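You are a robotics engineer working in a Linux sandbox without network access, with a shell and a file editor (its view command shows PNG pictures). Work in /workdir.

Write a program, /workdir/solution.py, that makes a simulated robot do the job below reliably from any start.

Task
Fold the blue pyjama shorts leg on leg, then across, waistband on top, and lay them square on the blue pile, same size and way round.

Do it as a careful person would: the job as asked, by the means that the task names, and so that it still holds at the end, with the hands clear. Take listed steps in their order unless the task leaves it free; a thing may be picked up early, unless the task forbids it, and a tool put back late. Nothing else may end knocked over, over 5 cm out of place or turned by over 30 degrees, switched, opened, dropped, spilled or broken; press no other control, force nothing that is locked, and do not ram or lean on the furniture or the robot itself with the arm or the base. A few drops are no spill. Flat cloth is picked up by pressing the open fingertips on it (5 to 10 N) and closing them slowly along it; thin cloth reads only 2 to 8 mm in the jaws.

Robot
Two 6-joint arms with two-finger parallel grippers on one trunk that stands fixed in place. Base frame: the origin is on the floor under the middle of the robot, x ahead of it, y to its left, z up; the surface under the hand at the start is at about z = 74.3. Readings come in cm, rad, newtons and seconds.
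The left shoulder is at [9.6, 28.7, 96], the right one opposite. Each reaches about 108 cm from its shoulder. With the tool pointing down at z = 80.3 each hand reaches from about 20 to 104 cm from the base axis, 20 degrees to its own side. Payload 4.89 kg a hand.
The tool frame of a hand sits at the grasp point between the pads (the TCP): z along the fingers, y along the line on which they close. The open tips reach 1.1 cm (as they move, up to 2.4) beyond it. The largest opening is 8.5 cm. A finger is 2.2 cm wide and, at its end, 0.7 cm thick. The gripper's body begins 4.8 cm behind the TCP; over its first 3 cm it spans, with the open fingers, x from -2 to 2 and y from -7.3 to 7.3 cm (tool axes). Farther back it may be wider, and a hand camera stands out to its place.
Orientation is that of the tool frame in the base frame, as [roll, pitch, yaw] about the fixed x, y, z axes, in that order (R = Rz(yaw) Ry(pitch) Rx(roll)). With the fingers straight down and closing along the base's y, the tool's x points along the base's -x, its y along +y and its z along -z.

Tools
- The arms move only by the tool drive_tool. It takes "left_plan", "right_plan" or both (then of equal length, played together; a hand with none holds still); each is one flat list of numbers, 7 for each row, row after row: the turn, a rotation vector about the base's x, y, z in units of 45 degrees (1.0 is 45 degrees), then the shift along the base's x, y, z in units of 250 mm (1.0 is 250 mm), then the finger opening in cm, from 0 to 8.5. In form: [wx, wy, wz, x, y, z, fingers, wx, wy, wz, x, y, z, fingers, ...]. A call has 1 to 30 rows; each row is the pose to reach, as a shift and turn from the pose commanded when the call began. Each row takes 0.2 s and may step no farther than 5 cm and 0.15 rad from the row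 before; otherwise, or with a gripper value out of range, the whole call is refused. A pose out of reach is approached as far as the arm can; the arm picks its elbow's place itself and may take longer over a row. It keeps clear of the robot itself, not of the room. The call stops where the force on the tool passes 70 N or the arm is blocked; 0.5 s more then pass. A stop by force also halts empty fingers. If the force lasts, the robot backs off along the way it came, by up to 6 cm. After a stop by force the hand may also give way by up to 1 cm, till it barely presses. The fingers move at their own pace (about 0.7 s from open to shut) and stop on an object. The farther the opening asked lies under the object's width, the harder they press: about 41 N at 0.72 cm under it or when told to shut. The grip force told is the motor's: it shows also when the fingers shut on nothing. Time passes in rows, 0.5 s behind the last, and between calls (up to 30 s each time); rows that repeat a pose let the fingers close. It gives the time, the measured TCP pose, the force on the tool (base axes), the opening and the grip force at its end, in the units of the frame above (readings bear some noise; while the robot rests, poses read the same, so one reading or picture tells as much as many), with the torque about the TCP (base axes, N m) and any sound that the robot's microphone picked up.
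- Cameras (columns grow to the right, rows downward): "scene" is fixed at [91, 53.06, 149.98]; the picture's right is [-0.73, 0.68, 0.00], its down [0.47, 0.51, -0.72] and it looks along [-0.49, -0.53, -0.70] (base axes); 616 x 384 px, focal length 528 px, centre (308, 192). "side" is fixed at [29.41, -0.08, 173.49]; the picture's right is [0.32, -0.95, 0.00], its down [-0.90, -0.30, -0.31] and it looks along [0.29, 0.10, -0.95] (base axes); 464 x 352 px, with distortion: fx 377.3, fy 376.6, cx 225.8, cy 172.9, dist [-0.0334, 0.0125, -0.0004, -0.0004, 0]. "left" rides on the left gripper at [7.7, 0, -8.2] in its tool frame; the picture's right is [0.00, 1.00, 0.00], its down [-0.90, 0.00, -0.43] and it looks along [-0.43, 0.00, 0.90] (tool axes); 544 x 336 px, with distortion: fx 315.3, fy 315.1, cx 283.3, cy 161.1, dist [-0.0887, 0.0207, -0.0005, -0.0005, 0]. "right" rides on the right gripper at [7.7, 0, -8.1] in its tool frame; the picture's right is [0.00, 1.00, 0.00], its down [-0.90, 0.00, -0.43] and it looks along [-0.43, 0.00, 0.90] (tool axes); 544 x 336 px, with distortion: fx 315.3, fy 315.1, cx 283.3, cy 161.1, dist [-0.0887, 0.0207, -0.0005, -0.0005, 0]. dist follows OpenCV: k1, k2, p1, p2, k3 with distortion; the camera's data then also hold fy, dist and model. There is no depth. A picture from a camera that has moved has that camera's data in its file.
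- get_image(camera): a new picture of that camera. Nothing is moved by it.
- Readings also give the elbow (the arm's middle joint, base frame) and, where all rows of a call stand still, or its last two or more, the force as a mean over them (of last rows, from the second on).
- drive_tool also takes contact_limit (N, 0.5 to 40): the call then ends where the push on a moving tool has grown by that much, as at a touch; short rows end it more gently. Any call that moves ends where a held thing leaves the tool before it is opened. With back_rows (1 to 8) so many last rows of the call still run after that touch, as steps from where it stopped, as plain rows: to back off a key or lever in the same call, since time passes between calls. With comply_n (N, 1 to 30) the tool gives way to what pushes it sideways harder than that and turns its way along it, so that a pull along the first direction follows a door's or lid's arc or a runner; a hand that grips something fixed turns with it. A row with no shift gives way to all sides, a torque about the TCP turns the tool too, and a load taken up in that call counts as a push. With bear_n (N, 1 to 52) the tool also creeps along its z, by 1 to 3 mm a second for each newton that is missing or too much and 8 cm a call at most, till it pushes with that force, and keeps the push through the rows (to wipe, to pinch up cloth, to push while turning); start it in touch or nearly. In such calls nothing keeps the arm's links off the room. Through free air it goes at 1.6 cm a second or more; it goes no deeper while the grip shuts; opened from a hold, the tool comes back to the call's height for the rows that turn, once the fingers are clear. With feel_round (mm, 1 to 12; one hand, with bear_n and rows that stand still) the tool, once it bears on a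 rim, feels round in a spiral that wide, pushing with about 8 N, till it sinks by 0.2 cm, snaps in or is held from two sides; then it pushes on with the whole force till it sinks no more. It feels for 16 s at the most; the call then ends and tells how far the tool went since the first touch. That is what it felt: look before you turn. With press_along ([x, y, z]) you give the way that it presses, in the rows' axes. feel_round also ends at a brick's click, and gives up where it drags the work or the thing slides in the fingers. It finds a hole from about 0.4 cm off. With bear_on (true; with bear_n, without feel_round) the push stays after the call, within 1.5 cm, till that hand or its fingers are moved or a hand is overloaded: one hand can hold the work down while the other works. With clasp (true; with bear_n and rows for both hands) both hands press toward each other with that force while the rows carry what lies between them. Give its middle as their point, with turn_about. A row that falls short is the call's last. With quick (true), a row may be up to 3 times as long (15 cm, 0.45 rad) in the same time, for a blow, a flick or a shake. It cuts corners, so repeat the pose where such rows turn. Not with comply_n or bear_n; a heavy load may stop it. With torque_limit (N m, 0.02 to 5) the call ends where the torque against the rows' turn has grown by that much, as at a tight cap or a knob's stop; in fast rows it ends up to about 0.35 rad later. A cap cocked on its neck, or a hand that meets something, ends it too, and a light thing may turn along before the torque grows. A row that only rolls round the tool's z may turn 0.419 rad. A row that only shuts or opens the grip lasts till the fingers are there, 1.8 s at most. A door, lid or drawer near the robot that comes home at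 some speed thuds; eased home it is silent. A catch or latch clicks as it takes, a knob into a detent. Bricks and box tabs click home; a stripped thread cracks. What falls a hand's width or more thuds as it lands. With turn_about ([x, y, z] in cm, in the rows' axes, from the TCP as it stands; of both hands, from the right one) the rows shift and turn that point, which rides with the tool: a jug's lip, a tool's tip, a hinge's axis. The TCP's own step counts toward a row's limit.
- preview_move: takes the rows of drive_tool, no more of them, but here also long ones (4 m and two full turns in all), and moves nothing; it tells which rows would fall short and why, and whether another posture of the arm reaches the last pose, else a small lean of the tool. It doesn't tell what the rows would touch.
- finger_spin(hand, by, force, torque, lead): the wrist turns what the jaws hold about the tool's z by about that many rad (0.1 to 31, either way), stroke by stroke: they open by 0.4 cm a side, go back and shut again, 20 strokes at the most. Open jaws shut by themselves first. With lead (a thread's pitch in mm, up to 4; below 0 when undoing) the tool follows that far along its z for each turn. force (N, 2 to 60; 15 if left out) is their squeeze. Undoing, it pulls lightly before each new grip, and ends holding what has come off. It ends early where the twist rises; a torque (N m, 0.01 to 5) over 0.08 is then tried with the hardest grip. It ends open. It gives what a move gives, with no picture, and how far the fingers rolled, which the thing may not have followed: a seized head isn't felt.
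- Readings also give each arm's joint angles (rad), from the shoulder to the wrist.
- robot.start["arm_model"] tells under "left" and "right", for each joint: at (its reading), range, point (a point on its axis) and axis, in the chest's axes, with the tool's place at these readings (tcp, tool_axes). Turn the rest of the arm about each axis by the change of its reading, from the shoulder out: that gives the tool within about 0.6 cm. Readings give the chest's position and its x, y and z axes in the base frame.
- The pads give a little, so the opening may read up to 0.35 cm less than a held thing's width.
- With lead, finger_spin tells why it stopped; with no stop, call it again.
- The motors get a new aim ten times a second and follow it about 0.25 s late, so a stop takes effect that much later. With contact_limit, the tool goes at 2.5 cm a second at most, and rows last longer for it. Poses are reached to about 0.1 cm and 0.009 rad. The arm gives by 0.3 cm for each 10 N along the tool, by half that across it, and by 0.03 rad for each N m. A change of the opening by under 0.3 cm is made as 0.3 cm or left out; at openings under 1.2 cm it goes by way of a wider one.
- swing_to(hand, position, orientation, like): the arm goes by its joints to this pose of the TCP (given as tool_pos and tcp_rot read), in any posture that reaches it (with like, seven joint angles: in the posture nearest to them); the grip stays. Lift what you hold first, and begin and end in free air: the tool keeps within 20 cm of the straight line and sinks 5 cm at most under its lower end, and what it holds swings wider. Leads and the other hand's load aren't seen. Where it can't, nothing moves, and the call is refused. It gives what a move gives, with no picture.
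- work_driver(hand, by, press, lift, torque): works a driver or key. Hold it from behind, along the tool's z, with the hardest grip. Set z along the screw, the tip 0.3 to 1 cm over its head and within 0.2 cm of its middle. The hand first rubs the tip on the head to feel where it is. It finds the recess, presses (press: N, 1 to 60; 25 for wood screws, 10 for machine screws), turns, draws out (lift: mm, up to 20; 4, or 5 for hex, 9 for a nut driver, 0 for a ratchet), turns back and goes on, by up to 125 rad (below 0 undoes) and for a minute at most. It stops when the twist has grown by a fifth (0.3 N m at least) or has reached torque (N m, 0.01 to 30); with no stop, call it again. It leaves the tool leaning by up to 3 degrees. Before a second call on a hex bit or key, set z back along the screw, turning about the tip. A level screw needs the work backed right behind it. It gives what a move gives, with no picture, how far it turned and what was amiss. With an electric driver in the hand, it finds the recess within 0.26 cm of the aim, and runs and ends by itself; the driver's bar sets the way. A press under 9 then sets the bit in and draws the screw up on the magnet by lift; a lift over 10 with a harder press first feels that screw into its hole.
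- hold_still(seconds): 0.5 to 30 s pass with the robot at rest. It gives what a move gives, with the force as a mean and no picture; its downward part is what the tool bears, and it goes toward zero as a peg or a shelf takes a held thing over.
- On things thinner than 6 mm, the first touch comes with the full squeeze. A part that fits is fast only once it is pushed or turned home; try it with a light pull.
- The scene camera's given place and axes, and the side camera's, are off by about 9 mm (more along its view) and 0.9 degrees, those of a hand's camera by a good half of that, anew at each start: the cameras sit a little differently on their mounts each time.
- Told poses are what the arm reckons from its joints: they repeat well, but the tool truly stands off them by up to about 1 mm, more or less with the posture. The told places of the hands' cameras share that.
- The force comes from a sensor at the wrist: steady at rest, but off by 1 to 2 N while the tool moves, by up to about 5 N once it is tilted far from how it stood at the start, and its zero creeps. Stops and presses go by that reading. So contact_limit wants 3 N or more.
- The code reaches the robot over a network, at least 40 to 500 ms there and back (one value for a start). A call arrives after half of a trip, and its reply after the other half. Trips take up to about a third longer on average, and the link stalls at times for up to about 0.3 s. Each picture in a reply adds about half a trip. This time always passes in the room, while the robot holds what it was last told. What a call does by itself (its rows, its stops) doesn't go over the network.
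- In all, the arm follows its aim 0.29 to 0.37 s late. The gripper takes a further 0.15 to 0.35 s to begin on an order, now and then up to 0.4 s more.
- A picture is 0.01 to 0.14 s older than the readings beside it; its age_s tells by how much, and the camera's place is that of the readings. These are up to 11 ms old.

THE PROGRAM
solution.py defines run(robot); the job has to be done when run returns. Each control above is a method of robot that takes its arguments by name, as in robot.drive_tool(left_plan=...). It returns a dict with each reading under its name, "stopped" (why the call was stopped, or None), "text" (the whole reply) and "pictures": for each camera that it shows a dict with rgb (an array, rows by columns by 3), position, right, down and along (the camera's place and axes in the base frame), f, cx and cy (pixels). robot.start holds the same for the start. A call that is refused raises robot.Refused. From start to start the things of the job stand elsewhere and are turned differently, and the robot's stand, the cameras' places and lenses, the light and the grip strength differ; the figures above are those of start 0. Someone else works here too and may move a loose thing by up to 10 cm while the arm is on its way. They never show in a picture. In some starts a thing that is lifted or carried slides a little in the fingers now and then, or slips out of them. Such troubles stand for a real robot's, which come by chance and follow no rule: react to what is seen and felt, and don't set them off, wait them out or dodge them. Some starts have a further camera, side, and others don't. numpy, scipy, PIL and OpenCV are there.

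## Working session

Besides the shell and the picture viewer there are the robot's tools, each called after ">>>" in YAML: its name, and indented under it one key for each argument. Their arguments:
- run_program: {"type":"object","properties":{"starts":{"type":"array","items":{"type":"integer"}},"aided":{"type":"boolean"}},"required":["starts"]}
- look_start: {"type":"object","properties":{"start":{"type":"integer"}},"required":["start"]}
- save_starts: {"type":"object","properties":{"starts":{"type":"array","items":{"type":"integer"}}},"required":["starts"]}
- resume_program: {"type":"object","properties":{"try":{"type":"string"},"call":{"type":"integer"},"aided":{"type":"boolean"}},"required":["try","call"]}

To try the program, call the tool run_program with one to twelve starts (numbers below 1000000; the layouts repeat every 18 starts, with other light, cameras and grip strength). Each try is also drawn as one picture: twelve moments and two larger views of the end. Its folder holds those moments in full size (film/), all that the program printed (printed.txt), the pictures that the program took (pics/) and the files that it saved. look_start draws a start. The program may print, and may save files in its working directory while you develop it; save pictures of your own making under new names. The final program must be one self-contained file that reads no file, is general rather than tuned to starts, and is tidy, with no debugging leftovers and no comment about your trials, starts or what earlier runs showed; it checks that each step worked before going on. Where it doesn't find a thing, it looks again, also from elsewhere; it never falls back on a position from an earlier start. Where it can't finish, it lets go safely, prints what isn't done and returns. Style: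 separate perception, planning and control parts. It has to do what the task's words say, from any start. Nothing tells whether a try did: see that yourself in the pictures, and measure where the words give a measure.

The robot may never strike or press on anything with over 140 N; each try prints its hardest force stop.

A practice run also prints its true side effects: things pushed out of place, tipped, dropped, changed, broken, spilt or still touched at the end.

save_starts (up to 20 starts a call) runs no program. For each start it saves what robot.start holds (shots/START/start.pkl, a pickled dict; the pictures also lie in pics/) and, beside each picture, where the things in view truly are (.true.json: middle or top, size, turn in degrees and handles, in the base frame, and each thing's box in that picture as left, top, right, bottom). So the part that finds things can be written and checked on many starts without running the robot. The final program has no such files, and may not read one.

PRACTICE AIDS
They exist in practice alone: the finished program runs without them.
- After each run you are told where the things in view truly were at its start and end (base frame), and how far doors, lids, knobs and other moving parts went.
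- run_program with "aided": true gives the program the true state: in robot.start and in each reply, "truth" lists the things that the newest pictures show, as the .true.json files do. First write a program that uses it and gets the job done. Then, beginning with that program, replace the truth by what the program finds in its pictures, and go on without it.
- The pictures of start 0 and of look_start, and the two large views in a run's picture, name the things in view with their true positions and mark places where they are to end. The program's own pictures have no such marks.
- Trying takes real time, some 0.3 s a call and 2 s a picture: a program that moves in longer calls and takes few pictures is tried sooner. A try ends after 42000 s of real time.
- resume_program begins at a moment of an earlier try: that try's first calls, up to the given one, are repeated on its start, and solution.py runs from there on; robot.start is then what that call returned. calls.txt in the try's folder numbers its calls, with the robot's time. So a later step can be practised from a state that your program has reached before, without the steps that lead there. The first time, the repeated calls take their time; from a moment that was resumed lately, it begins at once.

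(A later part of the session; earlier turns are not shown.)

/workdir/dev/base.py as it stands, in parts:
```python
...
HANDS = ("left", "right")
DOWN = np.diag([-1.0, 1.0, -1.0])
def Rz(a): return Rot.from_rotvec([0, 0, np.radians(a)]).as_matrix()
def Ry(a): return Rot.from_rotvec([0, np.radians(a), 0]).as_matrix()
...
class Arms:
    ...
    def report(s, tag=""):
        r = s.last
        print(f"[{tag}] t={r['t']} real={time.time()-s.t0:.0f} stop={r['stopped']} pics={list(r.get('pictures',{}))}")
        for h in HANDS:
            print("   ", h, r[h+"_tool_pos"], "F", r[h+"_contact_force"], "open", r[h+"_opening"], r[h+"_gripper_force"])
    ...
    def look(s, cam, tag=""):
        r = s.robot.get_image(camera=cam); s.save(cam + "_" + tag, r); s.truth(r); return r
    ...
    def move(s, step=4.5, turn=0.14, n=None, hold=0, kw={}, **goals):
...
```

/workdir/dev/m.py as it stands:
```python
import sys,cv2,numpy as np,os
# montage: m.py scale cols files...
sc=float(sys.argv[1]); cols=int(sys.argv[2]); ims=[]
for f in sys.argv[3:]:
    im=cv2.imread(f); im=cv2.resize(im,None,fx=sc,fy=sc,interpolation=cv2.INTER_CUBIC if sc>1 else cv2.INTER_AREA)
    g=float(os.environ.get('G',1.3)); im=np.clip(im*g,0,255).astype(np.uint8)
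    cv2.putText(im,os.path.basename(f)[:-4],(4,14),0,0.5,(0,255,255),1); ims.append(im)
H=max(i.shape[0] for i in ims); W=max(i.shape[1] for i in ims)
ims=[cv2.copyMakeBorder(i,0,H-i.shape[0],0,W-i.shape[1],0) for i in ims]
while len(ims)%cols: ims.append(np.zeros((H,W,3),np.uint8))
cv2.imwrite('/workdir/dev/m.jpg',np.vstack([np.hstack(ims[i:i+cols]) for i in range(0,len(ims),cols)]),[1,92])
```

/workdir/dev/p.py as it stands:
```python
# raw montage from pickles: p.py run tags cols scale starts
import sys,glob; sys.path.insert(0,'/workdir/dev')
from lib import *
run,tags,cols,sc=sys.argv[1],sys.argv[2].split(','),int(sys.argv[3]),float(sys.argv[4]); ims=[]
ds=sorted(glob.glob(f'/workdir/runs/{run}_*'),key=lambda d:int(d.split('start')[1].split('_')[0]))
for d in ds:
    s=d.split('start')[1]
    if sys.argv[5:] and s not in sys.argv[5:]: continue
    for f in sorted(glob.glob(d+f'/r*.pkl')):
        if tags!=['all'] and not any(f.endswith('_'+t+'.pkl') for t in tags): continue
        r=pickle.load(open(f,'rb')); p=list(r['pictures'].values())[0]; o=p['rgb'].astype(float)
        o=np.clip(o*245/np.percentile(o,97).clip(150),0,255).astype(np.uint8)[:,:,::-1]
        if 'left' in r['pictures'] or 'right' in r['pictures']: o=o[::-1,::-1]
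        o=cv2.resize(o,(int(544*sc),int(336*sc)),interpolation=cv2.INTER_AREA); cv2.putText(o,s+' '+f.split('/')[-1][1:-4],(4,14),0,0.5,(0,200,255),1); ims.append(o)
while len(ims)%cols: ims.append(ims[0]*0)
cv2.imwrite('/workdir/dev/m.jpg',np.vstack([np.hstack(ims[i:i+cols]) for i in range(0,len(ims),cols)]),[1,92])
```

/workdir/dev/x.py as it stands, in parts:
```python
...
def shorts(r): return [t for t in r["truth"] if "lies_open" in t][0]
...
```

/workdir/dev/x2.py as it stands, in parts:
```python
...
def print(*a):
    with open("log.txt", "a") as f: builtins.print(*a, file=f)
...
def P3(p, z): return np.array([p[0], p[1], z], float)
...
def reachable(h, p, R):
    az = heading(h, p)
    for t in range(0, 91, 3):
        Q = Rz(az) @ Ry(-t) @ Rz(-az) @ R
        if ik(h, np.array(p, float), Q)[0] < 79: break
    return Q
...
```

View /workdir/dev/m1.jpg

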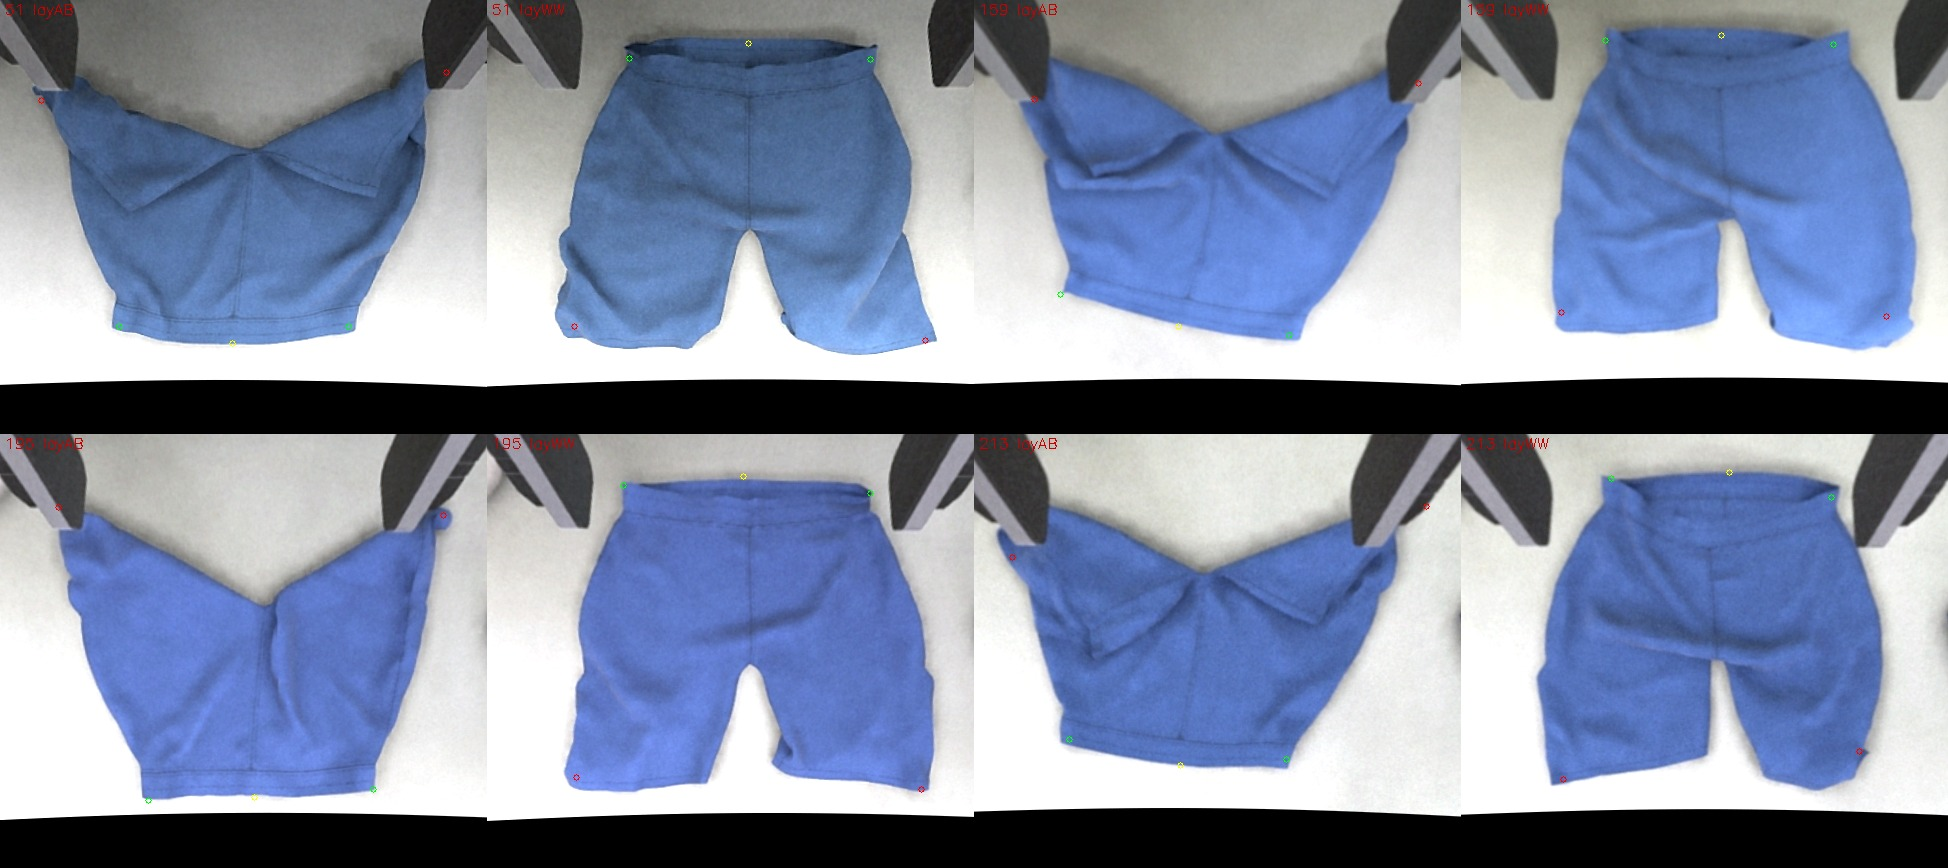

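View /workdir/dev/m.jpg

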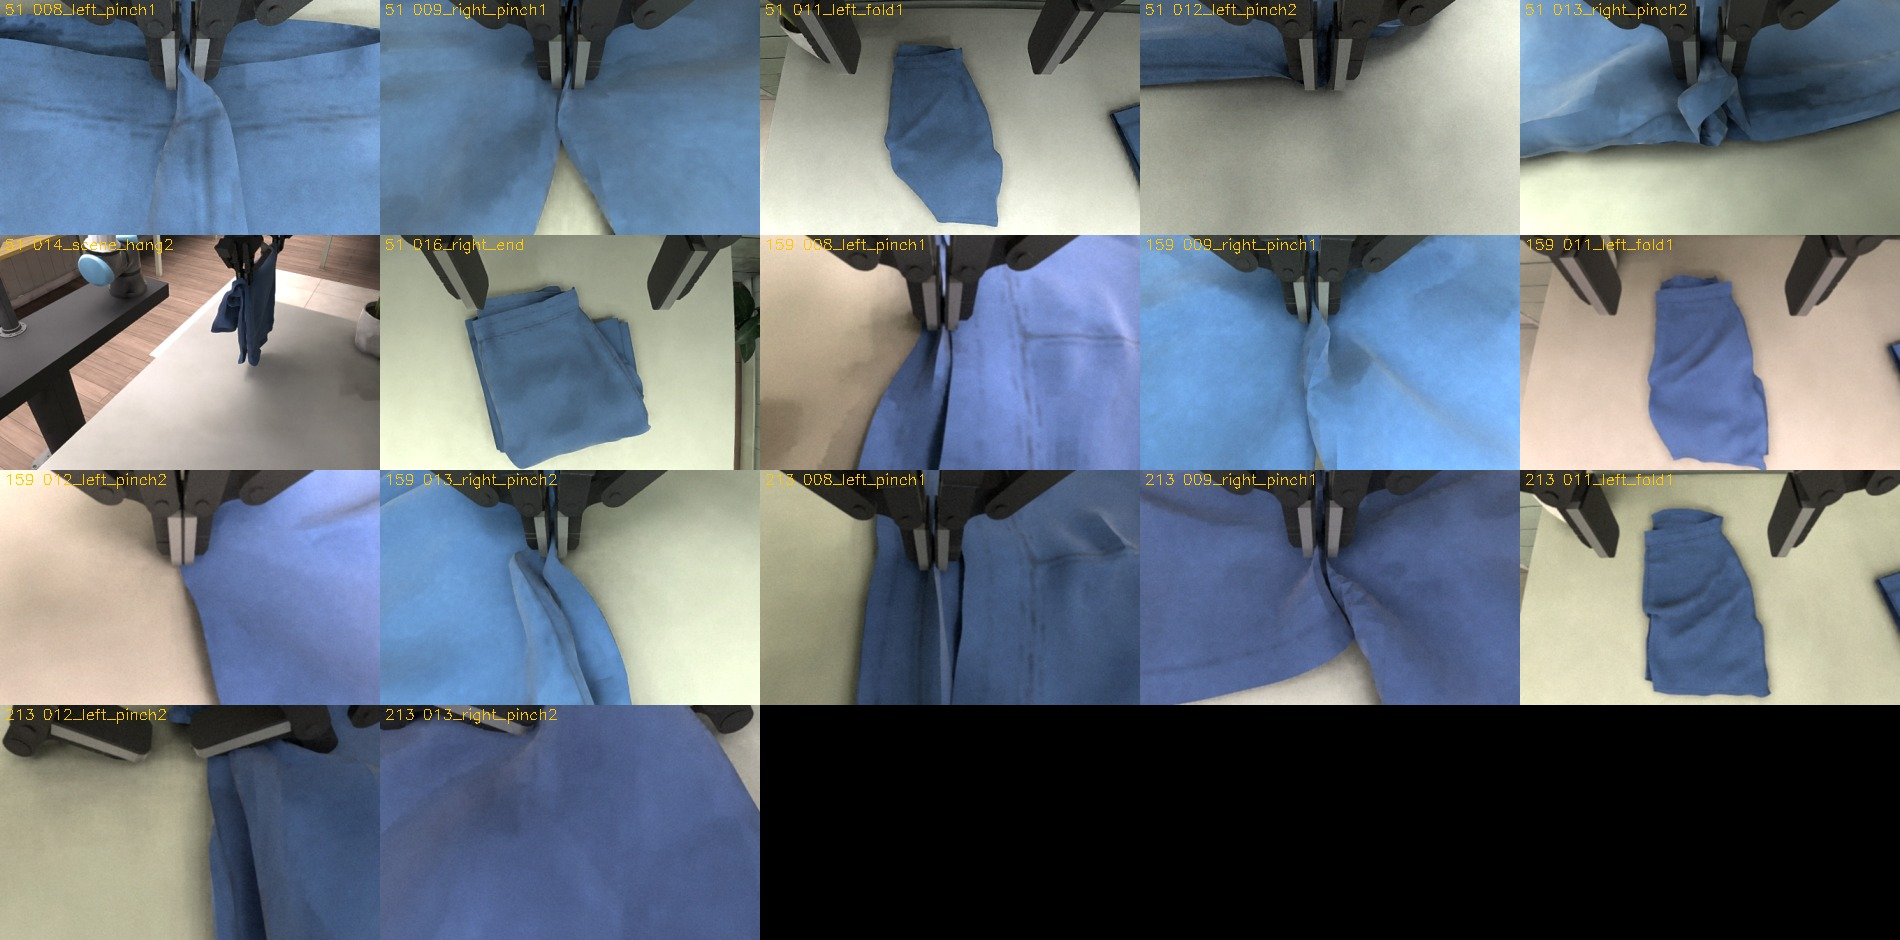

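```bash
cd /workdir && cat > dev/lg.py <<'E'
import sys,re
for f in sys.argv[2:]:
    L=open(f).read().split('\n'); print(f)
    for i,l in enumerate(L):
        m=re.match(r'\[(\w+)\] t=([\d.]+).*stop=(.*) pics',l)
        if m and re.match(sys.argv[1],m[1]):
            o=[]
            for x in L[i+1:i+3]:
                v=re.findall(r'-?[\d.]+',x); o.append(f"z{float(v[2])-74.3:.2f} F{v[5]} w{v[6]} g{v[7]}" if 'taut' not in m[1] else f"y{v[1]} F{v[4]}")
            print('  ',m[1],m[2],' | '.join(o),'' if m[3]=='None' or 'asked' in m[3] else m[3][:90])
E
python3 dev/lg.py 'touch|shut|eased|lifted|taut' runs/006_start51/log.txt | tail -26; python3 dev/lg.py 'touch|shut|lifted' runs/006_start{33,123}/log.txt | cut -c1-150; G=1.2 python3 dev/m.py 1.2 3 $(ls runs/006_start51/film/* | tail -1) $(ls runs/006_start51/pics/*.png | tail -2)  $(ls runs/006_start51/pics/*scene.png | tail -3)
```

```text
   eased 14.1 z4.30 F3.1 w0.4 g48.2 | z33.05 F-1.2 w8.51 g0.0 
   touch 32.8 z26.04 F-1.4 w0.35 g47.5 | z2.40 F1.4 w4.99 g0.3 
   shut 36.2 z26.04 F-1.4 w0.35 g47.3 | z2.76 F4.8 w0.48 g5.2 
   eased 38.6 z26.03 F-1.5 w0.35 g48.0 | z3.03 F0.1 w0.33 g47.2 
   touch 56.0 z3.65 F2.4 w5.04 g0.7 | z43.97 F-1.2 w0.29 g48.0 
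   shut 60.0 z3.81 F2.1 w0.35 g47.3 | z43.97 F-1.2 w0.29 g48.0 
   eased 61.4 z4.15 F-0.6 w0.35 g48.2 | z43.97 F-1.2 w0.29 g47.3 
   lifted 64.8 z46.24 F-2.2 w0.35 g47.8 | z46.39 F-1.1 w0.29 g47.9 
   taut 67.3 y50.95 F-2.3 | y-9.01 F2.7 
   touch 91.5 z2.56 F1.0 w4.99 g1.1 | z2.19 F1.4 w5.04 g0.1 
   shut 94.9 z2.95 F5.9 w0.68 g20.1 | z2.53 F4.7 w0.48 g5.1 
   eased 96.2 z3.08 F0.5 w0.48 g12.1 | z2.76 F-0.2 w0.48 g5.4 
   lifted 100.2 z48.35 F-1.6 w0.48 g10.7 | z48.36 F-1.0 w0.48 g4.8 
   touch 122.1 z2.48 F0.7 w4.95 g0.0 | z2.49 F1.6 w4.95 g0.3 
   shut 125.5 z2.73 F3.8 w0.53 g6.4 | z2.82 F4.4 w0.24 g48.2 
   eased 126.9 z3.03 F0.2 w0.53 g6.2 | z3.04 F0.2 w0.24 g47.4 
   lifted 130.2 z54.38 F-1.9 w0.33 g47.4 | z54.35 F-1.5 w0.24 g48.2 
   taut 131.8 y32.12 F-0.9 | y-0.21 F0.9 
   touch 158.4 z2.28 F1.4 w5.92 g0.4 | z1.69 F1.8 w7.96 g1.0 
   shut 162.5 z2.75 F2.8 w0.48 g30.9 | z2.80 F4.7 w0.4 g14.3 
   eased 163.8 z2.99 F0.4 w0.48 g31.4 | z3.02 F1.0 w0.35 g12.3 
   lifted 167.7 z32.35 F-0.9 w0.48 g30.2 | z32.33 F-1.3 w0.33 g12.4 
   touch 191.7 z1.98 F2.9 w6.07 g0.3 | z2.09 F7.1 w6.05 g1.1 
   shut 195.1 z2.72 F24.2 w0.68 g22.2 | z3.32 F32.3 w0.79 g46.3 
   eased 196.5 z2.76 F15.0 w0.68 g21.2 | z3.34 F25.2 w0.79 g45.4 
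   lifted 200.6 z35.19 F-1.3 w0.29 g47.5 | z34.84 F-1.6 w0.79 g45.8 
runs/006_start33/log.txt
   touch 8.4 z3.77 F1.9 w4.0 g0.1 | z33.00 F3.4 w8.51 g0.0 
   shut 10.7 z3.96 F0.8 w0.39 g11.3 | z33.01 F3.2 w8.51 g0.0 
   touch 30.3 z28.38 F-2.6 w0.39 g10.6 | z2.60 F2.1 w4.96 g0.2 
   shut 32.6 z28.38 F-2.6 w0.39 g10.7 | z2.79 F2.7 w0.25 g13.1 
   touch 50.2 z2.53 F1.8 w5.01 g0.2 | z43.97 F-1.1 w0.25 g12.6 
   shut 53.2 z2.86 F5.0 w0.45 g43.1 | z43.97 F-1.3 w0.25 g12.6 
   lifted 57.9 z46.25 F-2.5 w0.45 g42.2 | z46.33 F-0.9 w0.25 g12.9 
   touch 79.7 z3.32 F-0.9 w4.96 g0.0 | z2.44 F2.2 w4.96 g0.1 
   shut 82.0 z3.46 F-1.4 w0.0 g34.4 | z2.80 F3.8 w0.31 g7.5 
   lifted 87.3 z48.39 F-0.9 w0.0 g34.4 | z48.35 F-2.0 w0.28 g7.3 
runs/006_start123/log.txt
   touch 7.9 z3.71 F1.8 w3.99 g0.2 | z33.01 F-0.9 w8.53 g0.1 
   shut 10.1 z3.82 F0.7 w0.32 g16.5 | z33.02 F-1.2 w8.53 g0.0 
   touch 27.4 z32.37 F-1.4 w0.32 g15.5 | z2.34 F2.0 w5.04 g0.1 
   shut 29.8 z32.37 F-1.6 w0.32 g15.5 | z2.70 F4.9 w0.32 g8.9 
   touch 47.0 z2.42 F2.1 w5.08 g0.6 | z43.93 F-1.1 w0.32 g7.4 
   shut 49.6 z2.73 F5.4 w0.44 g16.1 | z43.93 F-1.0 w0.32 g8.2 
   lifted 54.1 z46.33 F-1.9 w0.4 g15.6 | z46.36 F-0.7 w0.32 g7.5 
   touch 77.4 z2.44 F1.5 w5.0 g0.2 | z2.09 F1.1 w4.96 g0.1 
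   shut 79.8 z2.81 F7.1 w0.61 g8.3 | z2.42 F3.9 w0.27 g52.3 
   lifted 84.7 z48.37 F-0.8 w0.4 g52.9 | z48.35 F-1.4 w0.27 g52.4 
   touch 103.9 z2.47 F1.0 w5.0 g0.1 | z2.44 F2.2 w5.0 g0.1 
   shut 106.5 z2.75 F5.0 w0.27 g52.9 | z2.86 F5.2 w0.44 g16.1 
   lifted 110.8 z54.34 F-1.3 w0.27 g52.5 | z54.28 F-1.8 w0.4 g12.7 
   touch 136.3 z2.55 F1.3 w4.96 g0.5 | z1.68 F2.6 w7.96 g1.4 
   shut 138.6 z2.82 F3.2 w0.27 g18.0 | z2.85 F4.3 w0.17 g52.6 
   lifted 142.7 z32.26 F-1.6 w0.27 g18.0 | z32.26 F-1.7 w0.17 g53.3 
   touch 162.6 z2.54 F0.5 w5.04 g0.1 | z2.46 F1.6 w5.04 g0.4 
   shut 164.8 z2.84 F5.5 w0.61 g32.9 | z2.55 F1.8 w0.0 g42.9 
   lifted 169.8 z35.97 F-2.2 w0.36 g53.0 | z35.89 F-0.3 w0.0 g42.9 
```

View /workdir/dev/m.jpg

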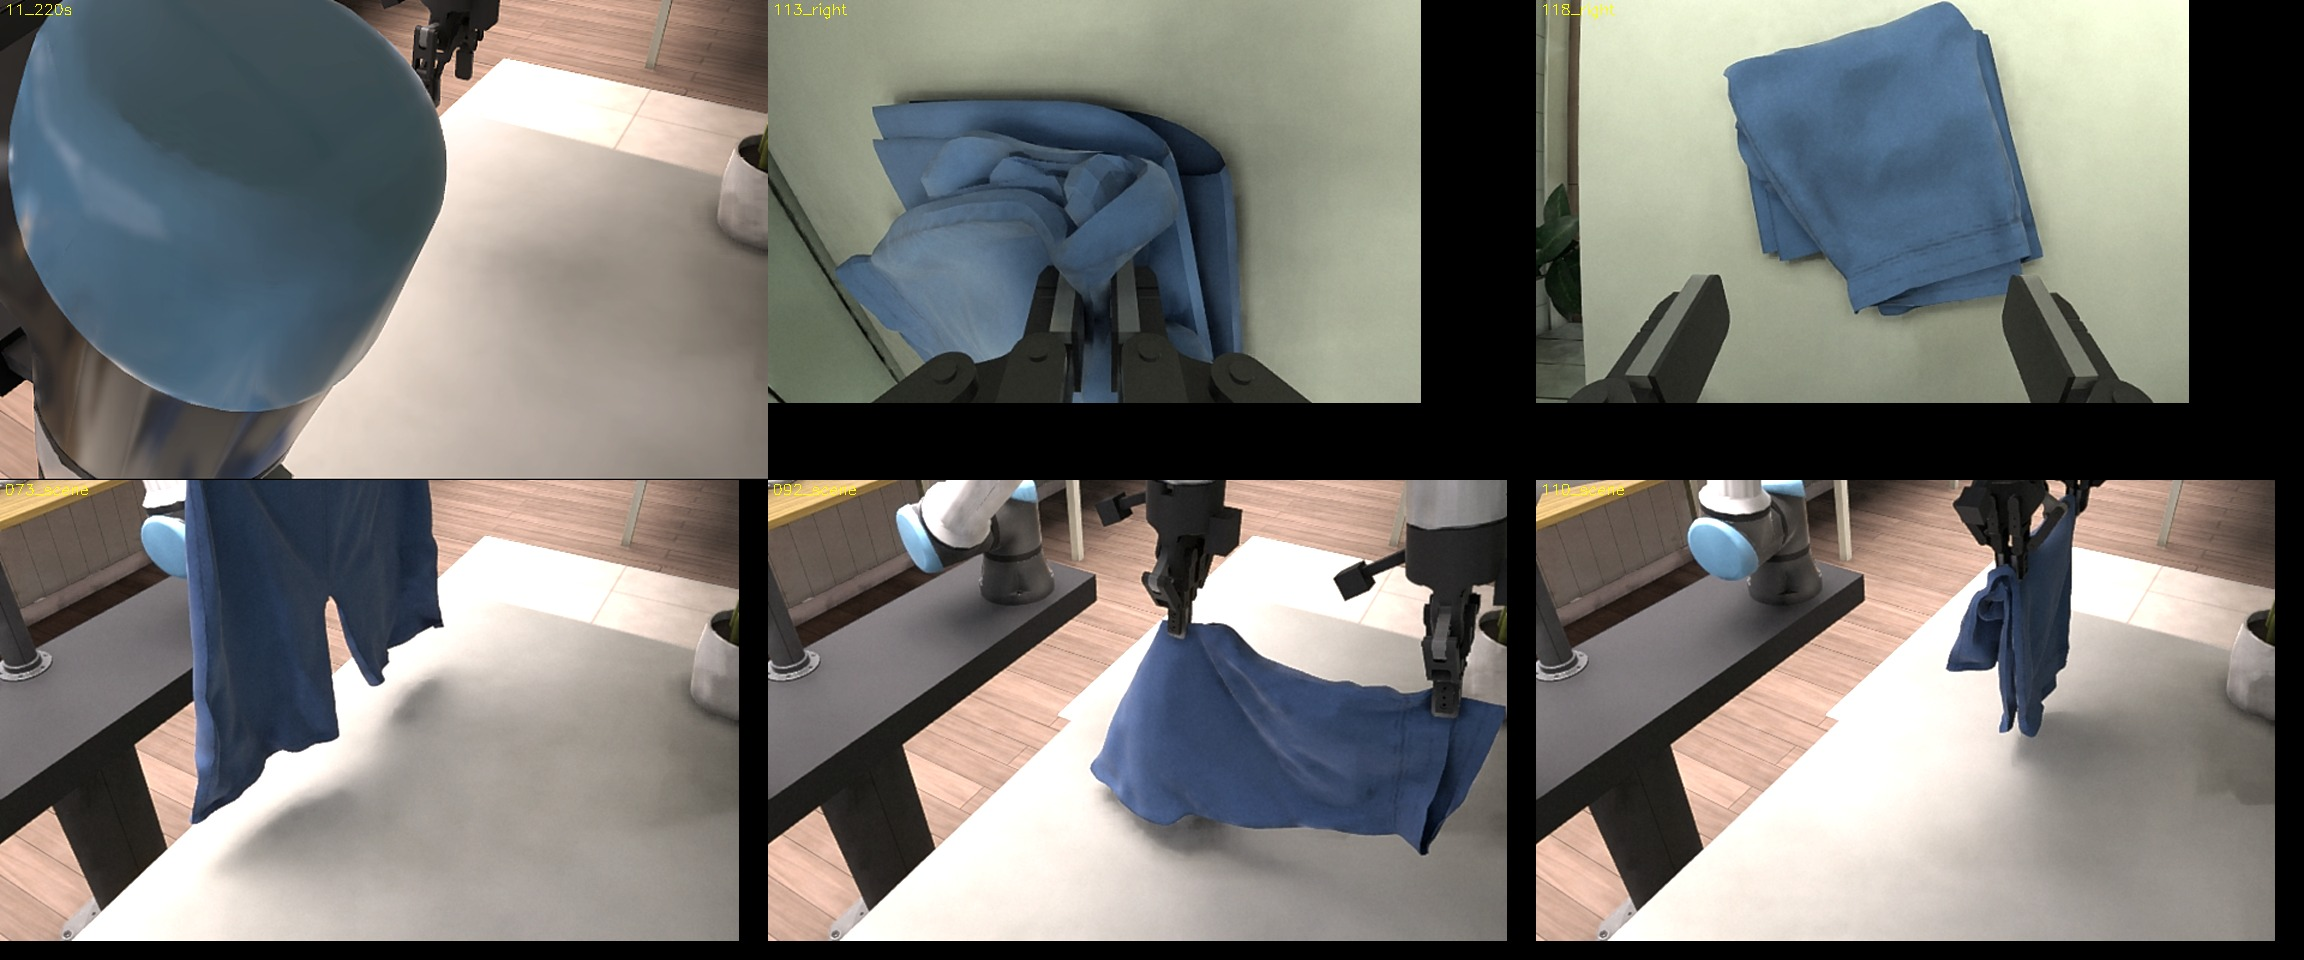

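```bash
cd /workdir && for s in 213 159; do grep -v truth runs/006_start$s/log.txt | grep -A14 '^\[fold1' | cut -c1-130; done; python3 - <<'E'
import pickle,glob
for f in sorted(glob.glob('/workdir/runs/006_start213/r*.pkl'))[-4:]:
    r=pickle.load(open(f,'rb')); print(f[-20:],r['left_tcp_rot'],r['right_tcp_rot'],r['left_joint angles'],r['right_joint angles'])
E
tail -22 runs/006_start213/calls.txt | awk '{printf "%s:%s ",$1,$2}'; for s in $(seq 15 18 213); do echo; echo -n "$s: "; python3 dev/lg.py 'lifted' runs/006_start$s/log.txt | grep -o 'w[0-9.]* g[0-9]*' | tr '\n' ' '; done
```

```text
[fold1] t=190.3 real=2134 stop=None pics=[]
    left [61.96, 27.49, 117.35] F [0.3, 0.6, 0.6] open 8.53 0.0
    right [54.94, -26.61, 96.69] F [-0.4, 0.1, 0.1] open 8.53 0.0
[touch] t=199.1 real=2196 stop=stopped in row 3 (right hand): the force on the tool changed by as much as was asked; the commanded
    left [64.78, 42.21, 73.35] F [-0.6, -0.8, 7.4] open 8.72 0.9
    right [64.72, 20.36, 73.48] F [0.1, 0.5, 6.2] open 8.64 1.5
[shut] t=202.6 real=2237 stop=None pics=[]
    left [64.81, 42.26, 73.06] F [-1.9, -0.6, 13.2] open 8.76 0.1
    right [64.75, 20.37, 73.11] F [-2.4, 0.2, 11.5] open 8.76 0.0
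[eased] t=204.1 real=2256 stop=None pics=[]
    left [64.8, 42.23, 73.16] F [-1.2, -0.4, 8.8] open 8.76 0.1
    right [64.76, 20.34, 73.27] F [-0.6, 1.0, 8.1] open 8.72 0.9
[lifted] t=208.6 real=2300 stop=None pics=[]
    left [64.77, 42.22, 105.89] F [0.0, -0.1, -0.9] open 0.0 20.3
    right [64.59, 19.95, 105.85] F [0.0, -0.1, 0.2] open 0.0 22.7
[fold1] t=166.3 real=2101 stop=None pics=[]
    left [61.33, 27.61, 118.05] F [0.0, -0.2, 0.2] open 8.52 0.0
    right [54.97, -26.57, 96.76] F [0.2, 0.6, 0.0] open 8.52 0.1
[touch] t=173.5 real=2155 stop=stopped in row 1 (right hand): the force on the tool changed by as much as was asked; the commanded
    left [63.06, 43.42, 76.5] F [-0.9, -1.6, 1.6] open 5.08 0.0
    right [63.59, 17.88, 76.6] F [0.3, -0.1, 4.9] open 4.96 0.4
[shut] t=176.7 real=2188 stop=None pics=[]
    left [63.14, 43.45, 76.86] F [-1.7, -2.8, 14.1] open 0.0 67.2
    right [63.61, 17.98, 77.09] F [1.9, 1.6, 15.8] open 0.29 96.5
[eased] t=177.9 real=2203 stop=None pics=[]
    left [63.14, 43.43, 76.88] F [-1.3, -1.6, 5.5] open 0.0 67.5
    right [63.6, 17.96, 77.1] F [2.2, 2.4, 10.2] open 0.29 96.1
[lifted] t=179.5 real=2223 stop=stopped in row 3 (left hand): the held thing left the tool; the commanded pose is now the measured
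    left [63.1, 43.44, 84.98] F [-0.8, -0.8, -0.5] open 0.0 67.7
    right [63.54, 17.83, 84.86] F [0.9, 0.7, -1.6] open 0.29 95.6
63:164.9 64:167.2 65:170.7 66:172.9 67:173.4 68:174.1 69:177.3 70:177.8 71:182.2 72:183.9 73:185.8 74:190.3 75:190.8 76:194.9 77:196.4 78:197.6 79:199.1 80:202.6 81:204.1 82:204.6 83:205.2 84:208.6 
15: w0.4 g55 w0.29 g10 w0.36 g55 w0.32 g18 w0.56 g6 w0.79 g50 
33: w0.45 g42 w0.25 g12 w0.0 g34 w0.28 g7 
51: w0.35 g47 w0.29 g47 w0.48 g10 w0.48 g4 w0.33 g47 w0.24 g48 w0.48 g30 w0.33 g12 w0.29 g47 w0.79 g45 
69: w0.4 g70 w0.29 g14 w0.4 g24 w0.24 g70 w0.32 g23 w0.29 g16 
87: w0.44 g58 w0.2 g57 w0.44 g57 w0.35 g18 w0.4 g34 w0.2 g8 w0.0 g45 w0.0 g44 
105: w0.6 g10 w0.2 g94 w0.32 g94 w0.28 g94 w0.36 g95 w0.24 g42 
123: w0.4 g15 w0.32 g7 w0.4 g52 w0.27 g52 w0.27 g52 w0.4 g12 w0.27 g18 w0.17 g53 w0.36 g53 w0.0 g42 
141: w0.28 g13 w0.32 g50 w0.36 g51 w0.36 g51 w0.88 g48 w0.32 g9 
159: w0.43 g95 w0.24 g43 w0.32 g96 w0.32 g95 w0.2 g95 w0.2 g96 w0.24 g95 w0.36 g19 w0.0 g67 w0.29 g95 
177: w0.28 g9 w0.32 g9 w0.36 g40 w0.28 g39 w0.28 g40 w0.24 g40 
195: w0.47 g44 w0.23 g9 w0.21 g7 w0.47 g29 w0.96 g43 w0.96 g43 w0.21 g5 w0.0 g36 
213: w0.69 g24 w0.36 g27 w0.24 g27 w0.64 g15 w0.28 g27 w0.88 g27 w0.24 g28 w0.43 g6 w0.0 g20 w0.0 g22 Traceback (most recent call last):
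  File "<stdin>", line 3, in <module>
KeyError: 'left_tcp_rot'
```

```bash
cd /workdir
cat > dev/e5.py <<'E'

def run(robot):
    a = Arms(robot); T = shorts(robot.start); Z = T["centre"][2] - 2.6
    c = {"left": np.array(T["centre"][:2])}
    def both(tag):
        for h in HANDS: r = a.look(h, tag)
        a.report(tag); return r
    a.move(left=([55, 30, 128], Ry(22) @ DOWN, 8.5), right=([55, -25, 128], Ry(22) @ DOWN, 8.5)); both("o1")
    a.move(left=([62, 30, 128], Ry(-5) @ DOWN, 8.5), right=([62, -25, 128], Ry(-5) @ DOWN, 8.5)); r = both("o2")
    c["right"] = np.array([t for t in r["truth"] if "folded" in t["name"]][0]["centre"][:2])
    for yaw, z in ((-75, 32), (0, 32), (75, 32), (75, 18), (-75, 18)):
        G = {}
        for h in HANDS:
            p = P3(c[h], Z + z) + Rz(yaw) @ [-4, 0, 0]; G[h] = (p, reachable(h, p, Rz(yaw) @ DOWN), 8.5)
        a.move(**G); r = both("c")
    print(list(r.keys())); print(r["text"])
    pv = robot.preview_move(left_plan=[0, 0, 0, 0, -1.5, 0, 8.5]); print(pv)
    pv = robot.preview_move(left_plan=[0, 0, 0, 0, 0.2, 0, 8.5]); print(pv)
E
cat dev/base.py dev/vis.py dev/x.py dev/x2.py dev/e5.py > solution.py
```

```text
(no output)
```

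>>> run_program:
  starts: [1,2,4,6,7,9,11,12,13,14,16,17]
  aided: true

```text
start 1: the program crashed; ended at 6 s after 6 calls; force stops 0; side effects: none; picture: runs/007_start1/film.png
truly, at the start (base frame, cm): blue pyjama shorts middle [50.6, 8.8, 77.1], its own corners (two of the hem, then the upper outer ends) [[52.7, 16.6, 74.6], [55.0, -0.9, 74.6], [50.0, 9.8, 76.6], [52.9, 11.0, 77.3]], the middle of its top edge [54.0, 16.2, 76.9], 21% lying open; folded pyjama shorts middle [59.5, -31.2, 76.9], turned -112.0 degrees; folded pyjama shorts middle [58.8, -29.5, 75.2], turned -115.0 degrees
truly, at the end (base frame, cm): blue pyjama shorts middle [50.6, 8.8, 77.1], its own corners (two of the hem, then the upper outer ends) [[52.7, 16.6, 74.6], [55.0, -0.9, 74.6], [50.0, 9.8, 76.6], [52.9, 11.0, 77.3]], the middle of its top edge [54.0, 16.2, 76.9], 21% lying open
Traceback (most recent call last):
  File "solution.py", line 156, in run
    c["right"] = np.array([t for t in r["truth"] if "folded" in t["name"]][0]["centre"][:2])
                          ~~~~~~~~~~~~~~~~~~~~~~~~~~~~~~~~~~~~~~~~~~~~~~~~^^^
IndexError: list index out of range

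start 2: the program crashed; ended at 7 s after 6 calls; force stops 0; side effects: none; picture: runs/007_start2/film.png
truly, at the start (base frame, cm): blue pyjama shorts middle [44.9, -0.8, 75.9], its own corners (two of the hem, then the upper outer ends) [[47.2, 7.0, 73.5], [49.1, -10.6, 73.5], [44.4, 0.2, 75.4], [47.3, 1.4, 76.1]], the middle of its top edge [48.5, 6.6, 75.8], 21% lying open; folded pyjama shorts middle [58.6, -39.9, 75.7], turned -78.0 degrees; folded pyjama shorts middle [57.0, -39.7, 74.1], turned -80.0 degrees
truly, at the end (base frame, cm): blue pyjama shorts middle [44.9, -0.8, 75.9], its own corners (two of the hem, then the upper outer ends) [[47.2, 7.0, 73.5], [49.1, -10.6, 73.5], [44.4, 0.2, 75.4], [47.3, 1.4, 76.1]], the middle of its top edge [48.5, 6.6, 75.8], 21% lying open
Traceback (most recent call last):
  File "solution.py", line 156, in run
    c["right"] = np.array([t for t in r["truth"] if "folded" in t["name"]][0]["centre"][:2])
                          ~~~~~~~~~~~~~~~~~~~~~~~~~~~~~~~~~~~~~~~~~~~~~~~~^^^
IndexError: list index out of range

start 4: the program crashed; ended at 4 s after 6 calls; force stops 0; side effects: none; picture: runs/007_start4/film.png
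truly, at the start (base frame, cm): blue pyjama shorts middle [72.8, 13.1, 76.6], its own corners (two of the hem, then the upper outer ends) [[75.2, 20.8, 74.1], [76.9, 3.3, 74.1], [72.3, 14.1, 76.1], [75.2, 15.3, 76.8]], the middle of its top edge [76.5, 20.5, 76.4], 21% lying open; folded pyjama shorts middle [81.9, -30.1, 76.4], turned -74.0 degrees
truly, at the end (base frame, cm): blue pyjama shorts middle [72.8, 13.1, 76.6], its own corners (two of the hem, then the upper outer ends) [[75.2, 20.8, 74.1], [76.9, 3.3, 74.1], [72.3, 14.1, 76.1], [75.2, 15.3, 76.8]], the middle of its top edge [76.5, 20.5, 76.4], 21% lying open
Traceback (most recent call last):
  File "solution.py", line 156, in run
    c["right"] = np.array([t for t in r["truth"] if "folded" in t["name"]][0]["centre"][:2])
                          ~~~~~~~~~~~~~~~~~~~~~~~~~~~~~~~~~~~~~~~~~~~~~~~~^^^
IndexError: list index out of range

start 6: the program crashed; ended at 4 s after 6 calls; force stops 0; side effects: none; picture: runs/007_start6/film.png
truly, at the start (base frame, cm): blue pyjama shorts middle [67.6, -5.0, 75.7], its own corners (two of the hem, then the upper outer ends) [[71.8, 1.9, 73.2], [69.1, -15.5, 73.2], [67.3, -3.8, 75.1], [70.5, -3.5, 75.8]], the middle of its top edge [73.0, 1.2, 75.5], 21% lying open; folded pyjama shorts middle [74.6, -47.4, 75.5], turned -77.0 degrees; folded pyjama shorts middle [72.6, -47.0, 73.8], turned -80.0 degrees
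truly, at the end (base frame, cm): blue pyjama shorts middle [67.6, -5.0, 75.7], its own corners (two of the hem, then the upper outer ends) [[71.8, 1.9, 73.2], [69.1, -15.5, 73.2], [67.3, -3.8, 75.1], [70.5, -3.5, 75.8]], the middle of its top edge [73.0, 1.2, 75.5], 21% lying open
Traceback (most recent call last):
  File "solution.py", line 156, in run
    c["right"] = np.array([t for t in r["truth"] if "folded" in t["name"]][0]["centre"][:2])
                          ~~~~~~~~~~~~~~~~~~~~~~~~~~~~~~~~~~~~~~~~~~~~~~~~^^^
IndexError: list index out of range

start 7: the program crashed; ended at 6 s after 6 calls; force stops 0; side effects: none; picture: runs/007_start7/film.png
truly, at the start (base frame, cm): blue pyjama shorts middle [48.3, 8.0, 77.1], its own corners (two of the hem, then the upper outer ends) [[50.1, 15.9, 74.6], [53.0, -1.5, 74.6], [47.6, 9.1, 76.6], [50.5, 10.4, 77.3]], the middle of its top edge [51.4, 15.6, 76.9], 21% lying open; folded pyjama shorts middle [45.2, -29.6, 76.9], turned -98.0 degrees; folded pyjama shorts middle [43.2, -29.2, 75.2], turned -101.0 degrees
truly, at the end (base frame, cm): blue pyjama shorts middle [48.3, 8.0, 77.1], its own corners (two of the hem, then the upper outer ends) [[50.1, 15.9, 74.6], [53.0, -1.5, 74.6], [47.6, 9.1, 76.6], [50.5, 10.4, 77.3]], the middle of its top edge [51.4, 15.6, 76.9], 21% lying open
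Traceback (most recent call last):
  File "solution.py", line 156, in run
    c["right"] = np.array([t for t in r["truth"] if "folded" in t["name"]][0]["centre"][:2])
                          ~~~~~~~~~~~~~~~~~~~~~~~~~~~~~~~~~~~~~~~~~~~~~~~~^^^
IndexError: list index out of range

start 9: the program crashed; ended at 4 s after 6 calls; force stops 0; side effects: none; picture: runs/007_start9/film.png
truly, at the start (base frame, cm): blue pyjama shorts middle [56.2, 5.1, 75.7], its own corners (two of the hem, then the upper outer ends) [[58.8, 12.7, 73.2], [60.0, -4.9, 73.2], [55.7, 6.1, 75.2], [58.7, 7.1, 75.9]], the middle of its top edge [60.1, 12.3, 75.5], 21% lying open; folded pyjama shorts middle [71.1, -30.6, 75.5], turned -79.0 degrees; folded pyjama shorts middle [69.3, -30.8, 73.8], turned -81.0 degrees
truly, at the end (base frame, cm): blue pyjama shorts middle [56.2, 5.1, 75.7], its own corners (two of the hem, then the upper outer ends) [[58.8, 12.7, 73.2], [60.0, -4.9, 73.2], [55.7, 6.1, 75.2], [58.7, 7.1, 75.9]], the middle of its top edge [60.1, 12.3, 75.5], 21% lying open
Traceback (most recent call last):
  File "solution.py", line 156, in run
    c["right"] = np.array([t for t in r["truth"] if "folded" in t["name"]][0]["centre"][:2])
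                          ~~~~~~~~~~~~~~~~~~~~~~~~~~~~~~~~~~~~~~~~~~~~~~~~^^^
IndexError: list index out of range

start 11: the program crashed; ended at 4 s after 6 calls; force stops 0; side effects: none; picture: runs/007_start11/film.png
truly, at the start (base frame, cm): blue pyjama shorts middle [63.8, 4.4, 76.3], its own corners (two of the hem, then the upper outer ends) [[67.4, 11.7, 73.8], [66.2, -5.9, 73.8], [63.4, 5.6, 75.7], [66.5, 6.2, 76.4]], the middle of its top edge [68.6, 11.1, 76.1], 21% lying open; folded pyjama shorts middle [73.5, -29.9, 76.1], turned -89.0 degrees; folded pyjama shorts middle [71.6, -30.2, 74.4], turned -91.0 degrees
truly, at the end (base frame, cm): blue pyjama shorts middle [63.8, 4.4, 76.3], its own corners (two of the hem, then the upper outer ends) [[67.4, 11.7, 73.8], [66.2, -5.9, 73.8], [63.4, 5.6, 75.7], [66.5, 6.2, 76.4]], the middle of its top edge [68.6, 11.1, 76.1], 21% lying open
Traceback (most recent call last):
  File "solution.py", line 156, in run
    c["right"] = np.array([t for t in r["truth"] if "folded" in t["name"]][0]["centre"][:2])
                          ~~~~~~~~~~~~~~~~~~~~~~~~~~~~~~~~~~~~~~~~~~~~~~~~^^^
IndexError: list index out of range

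start 12: the program crashed; ended at 5 s after 6 calls; force stops 0; side effects: none; picture: runs/007_start12/film.png
truly, at the start (base frame, cm): blue pyjama shorts middle [72.2, 4.9, 76.2], its own corners (two of the hem, then the upper outer ends) [[76.2, 11.9, 73.7], [73.9, -5.6, 73.7], [71.9, 6.0, 75.7], [75.0, 6.4, 76.4]], the middle of its top edge [77.4, 11.2, 76.0], 21% lying open; folded pyjama shorts middle [81.1, -31.4, 76.0], turned -84.0 degrees; folded pyjama shorts middle [79.2, -31.8, 74.4], turned -87.0 degrees
truly, at the end (base frame, cm): blue pyjama shorts middle [72.2, 4.9, 76.2], its own corners (two of the hem, then the upper outer ends) [[76.2, 11.9, 73.7], [73.9, -5.6, 73.7], [71.9, 6.0, 75.7], [75.0, 6.4, 76.4]], the middle of its top edge [77.4, 11.2, 76.0], 21% lying open
Traceback (most recent call last):
  File "solution.py", line 156, in run
    c["right"] = np.array([t for t in r["truth"] if "folded" in t["name"]][0]["centre"][:2])
                          ~~~~~~~~~~~~~~~~~~~~~~~~~~~~~~~~~~~~~~~~~~~~~~~~^^^
IndexError: list index out of range

start 13: the program crashed; ended at 4 s after 6 calls; force stops 0; side effects: none; picture: runs/007_start13/film.png
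truly, at the start (base frame, cm): blue pyjama shorts middle [43.0, 5.4, 75.8], its own corners (two of the hem, then the upper outer ends) [[45.9, 13.0, 73.3], [46.4, -4.6, 73.3], [42.6, 6.5, 75.3], [45.6, 7.4, 76.0]], the middle of its top edge [47.2, 12.5, 75.6], 21% lying open; folded pyjama shorts middle [49.0, -33.8, 75.6], turned -83.0 degrees; folded pyjama shorts middle [47.2, -33.7, 73.9], turned -86.0 degrees
truly, at the end (base frame, cm): blue pyjama shorts middle [43.0, 5.4, 75.8], its own corners (two of the hem, then the upper outer ends) [[45.9, 13.0, 73.3], [46.4, -4.6, 73.3], [42.6, 6.5, 75.3], [45.6, 7.4, 76.0]], the middle of its top edge [47.2, 12.5, 75.6], 21% lying open
Traceback (most recent call last):
  File "solution.py", line 156, in run
    c["right"] = np.array([t for t in r["truth"] if "folded" in t["name"]][0]["centre"][:2])
                          ~~~~~~~~~~~~~~~~~~~~~~~~~~~~~~~~~~~~~~~~~~~~~~~~^^^
IndexError: list index out of range

start 14: the program crashed; ended at 4 s after 6 calls; force stops 0; side effects: none; picture: runs/007_start14/film.png
truly, at the start (base frame, cm): blue pyjama shorts middle [53.2, 1.9, 76.6], its own corners (two of the hem, then the upper outer ends) [[55.8, 9.6, 74.1], [57.0, -8.0, 74.2], [52.7, 3.0, 76.1], [55.7, 4.0, 76.8]], the middle of its top edge [57.1, 9.2, 76.5], 21% lying open; folded pyjama shorts middle [63.7, -37.6, 76.4], turned -60.0 degrees; folded pyjama shorts middle [61.0, -37.2, 74.8], turned -63.0 degrees
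truly, at the end (base frame, cm): blue pyjama shorts middle [53.2, 1.9, 76.6], its own corners (two of the hem, then the upper outer ends) [[55.8, 9.6, 74.1], [57.0, -8.0, 74.2], [52.7, 3.0, 76.1], [55.7, 4.0, 76.8]], the middle of its top edge [57.1, 9.2, 76.5], 21% lying open
Traceback (most recent call last):
  File "solution.py", line 156, in run
    c["right"] = np.array([t for t in r["truth"] if "folded" in t["name"]][0]["centre"][:2])
                          ~~~~~~~~~~~~~~~~~~~~~~~~~~~~~~~~~~~~~~~~~~~~~~~~^^^
IndexError: list index out of range

start 16: the program crashed; ended at 9 s after 6 calls; force stops 0; side effects: none; picture: runs/007_start16/film.png
truly, at the start (base frame, cm): blue pyjama shorts middle [60.5, 29.6, 76.2], its own corners (two of the hem, then the upper outer ends) [[63.9, 36.9, 73.7], [63.2, 19.3, 73.7], [60.1, 30.7, 75.7], [63.2, 31.4, 76.4]], the middle of its top edge [65.2, 36.3, 76.0], 21% lying open; folded pyjama shorts middle [70.8, -6.0, 76.0], turned -104.0 degrees; folded pyjama shorts middle [69.5, -4.8, 74.3], turned -106.0 degrees
truly, at the end (base frame, cm): blue pyjama shorts middle [60.5, 29.6, 76.2], its own corners (two of the hem, then the upper outer ends) [[63.9, 36.9, 73.7], [63.2, 19.3, 73.7], [60.1, 30.7, 75.7], [63.2, 31.4, 76.4]], the middle of its top edge [65.2, 36.3, 76.0], 21% lying open
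Traceback (most recent call last):
  File "solution.py", line 156, in run
    c["right"] = np.array([t for t in r["truth"] if "folded" in t["name"]][0]["centre"][:2])
                          ~~~~~~~~~~~~~~~~~~~~~~~~~~~~~~~~~~~~~~~~~~~~~~~~^^^
IndexError: list index out of range

start 17: the program crashed; ended at 4 s after 6 calls; force stops 0; side effects: none; picture: runs/007_start17/film.png
truly, at the start (base frame, cm): blue pyjama shorts middle [74.1, 1.3, 76.8], its own corners (two of the hem, then the upper outer ends) [[78.1, 8.3, 74.3], [75.7, -9.2, 74.3], [73.8, 2.4, 76.2], [76.9, 2.9, 76.9]], the middle of its top edge [79.3, 7.6, 76.6], 21% lying open; folded pyjama shorts middle [80.2, -40.3, 76.6], turned -98.0 degrees; folded pyjama shorts middle [78.2, -39.8, 74.9], turned -101.0 degrees
truly, at the end (base frame, cm): blue pyjama shorts middle [74.1, 1.3, 76.8], its own corners (two of the hem, then the upper outer ends) [[78.1, 8.3, 74.3], [75.7, -9.2, 74.3], [73.8, 2.4, 76.2], [76.9, 2.9, 76.9]], the middle of its top edge [79.3, 7.6, 76.6], 21% lying open
Traceback (most recent call last):
  File "solution.py", line 156, in run
    c["right"] = np.array([t for t in r["truth"] if "folded" in t["name"]][0]["centre"][:2])
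                          ~~~~~~~~~~~~~~~~~~~~~~~~~~~~~~~~~~~~~~~~~~~~~~~~^^^
IndexError: list index out of range
```

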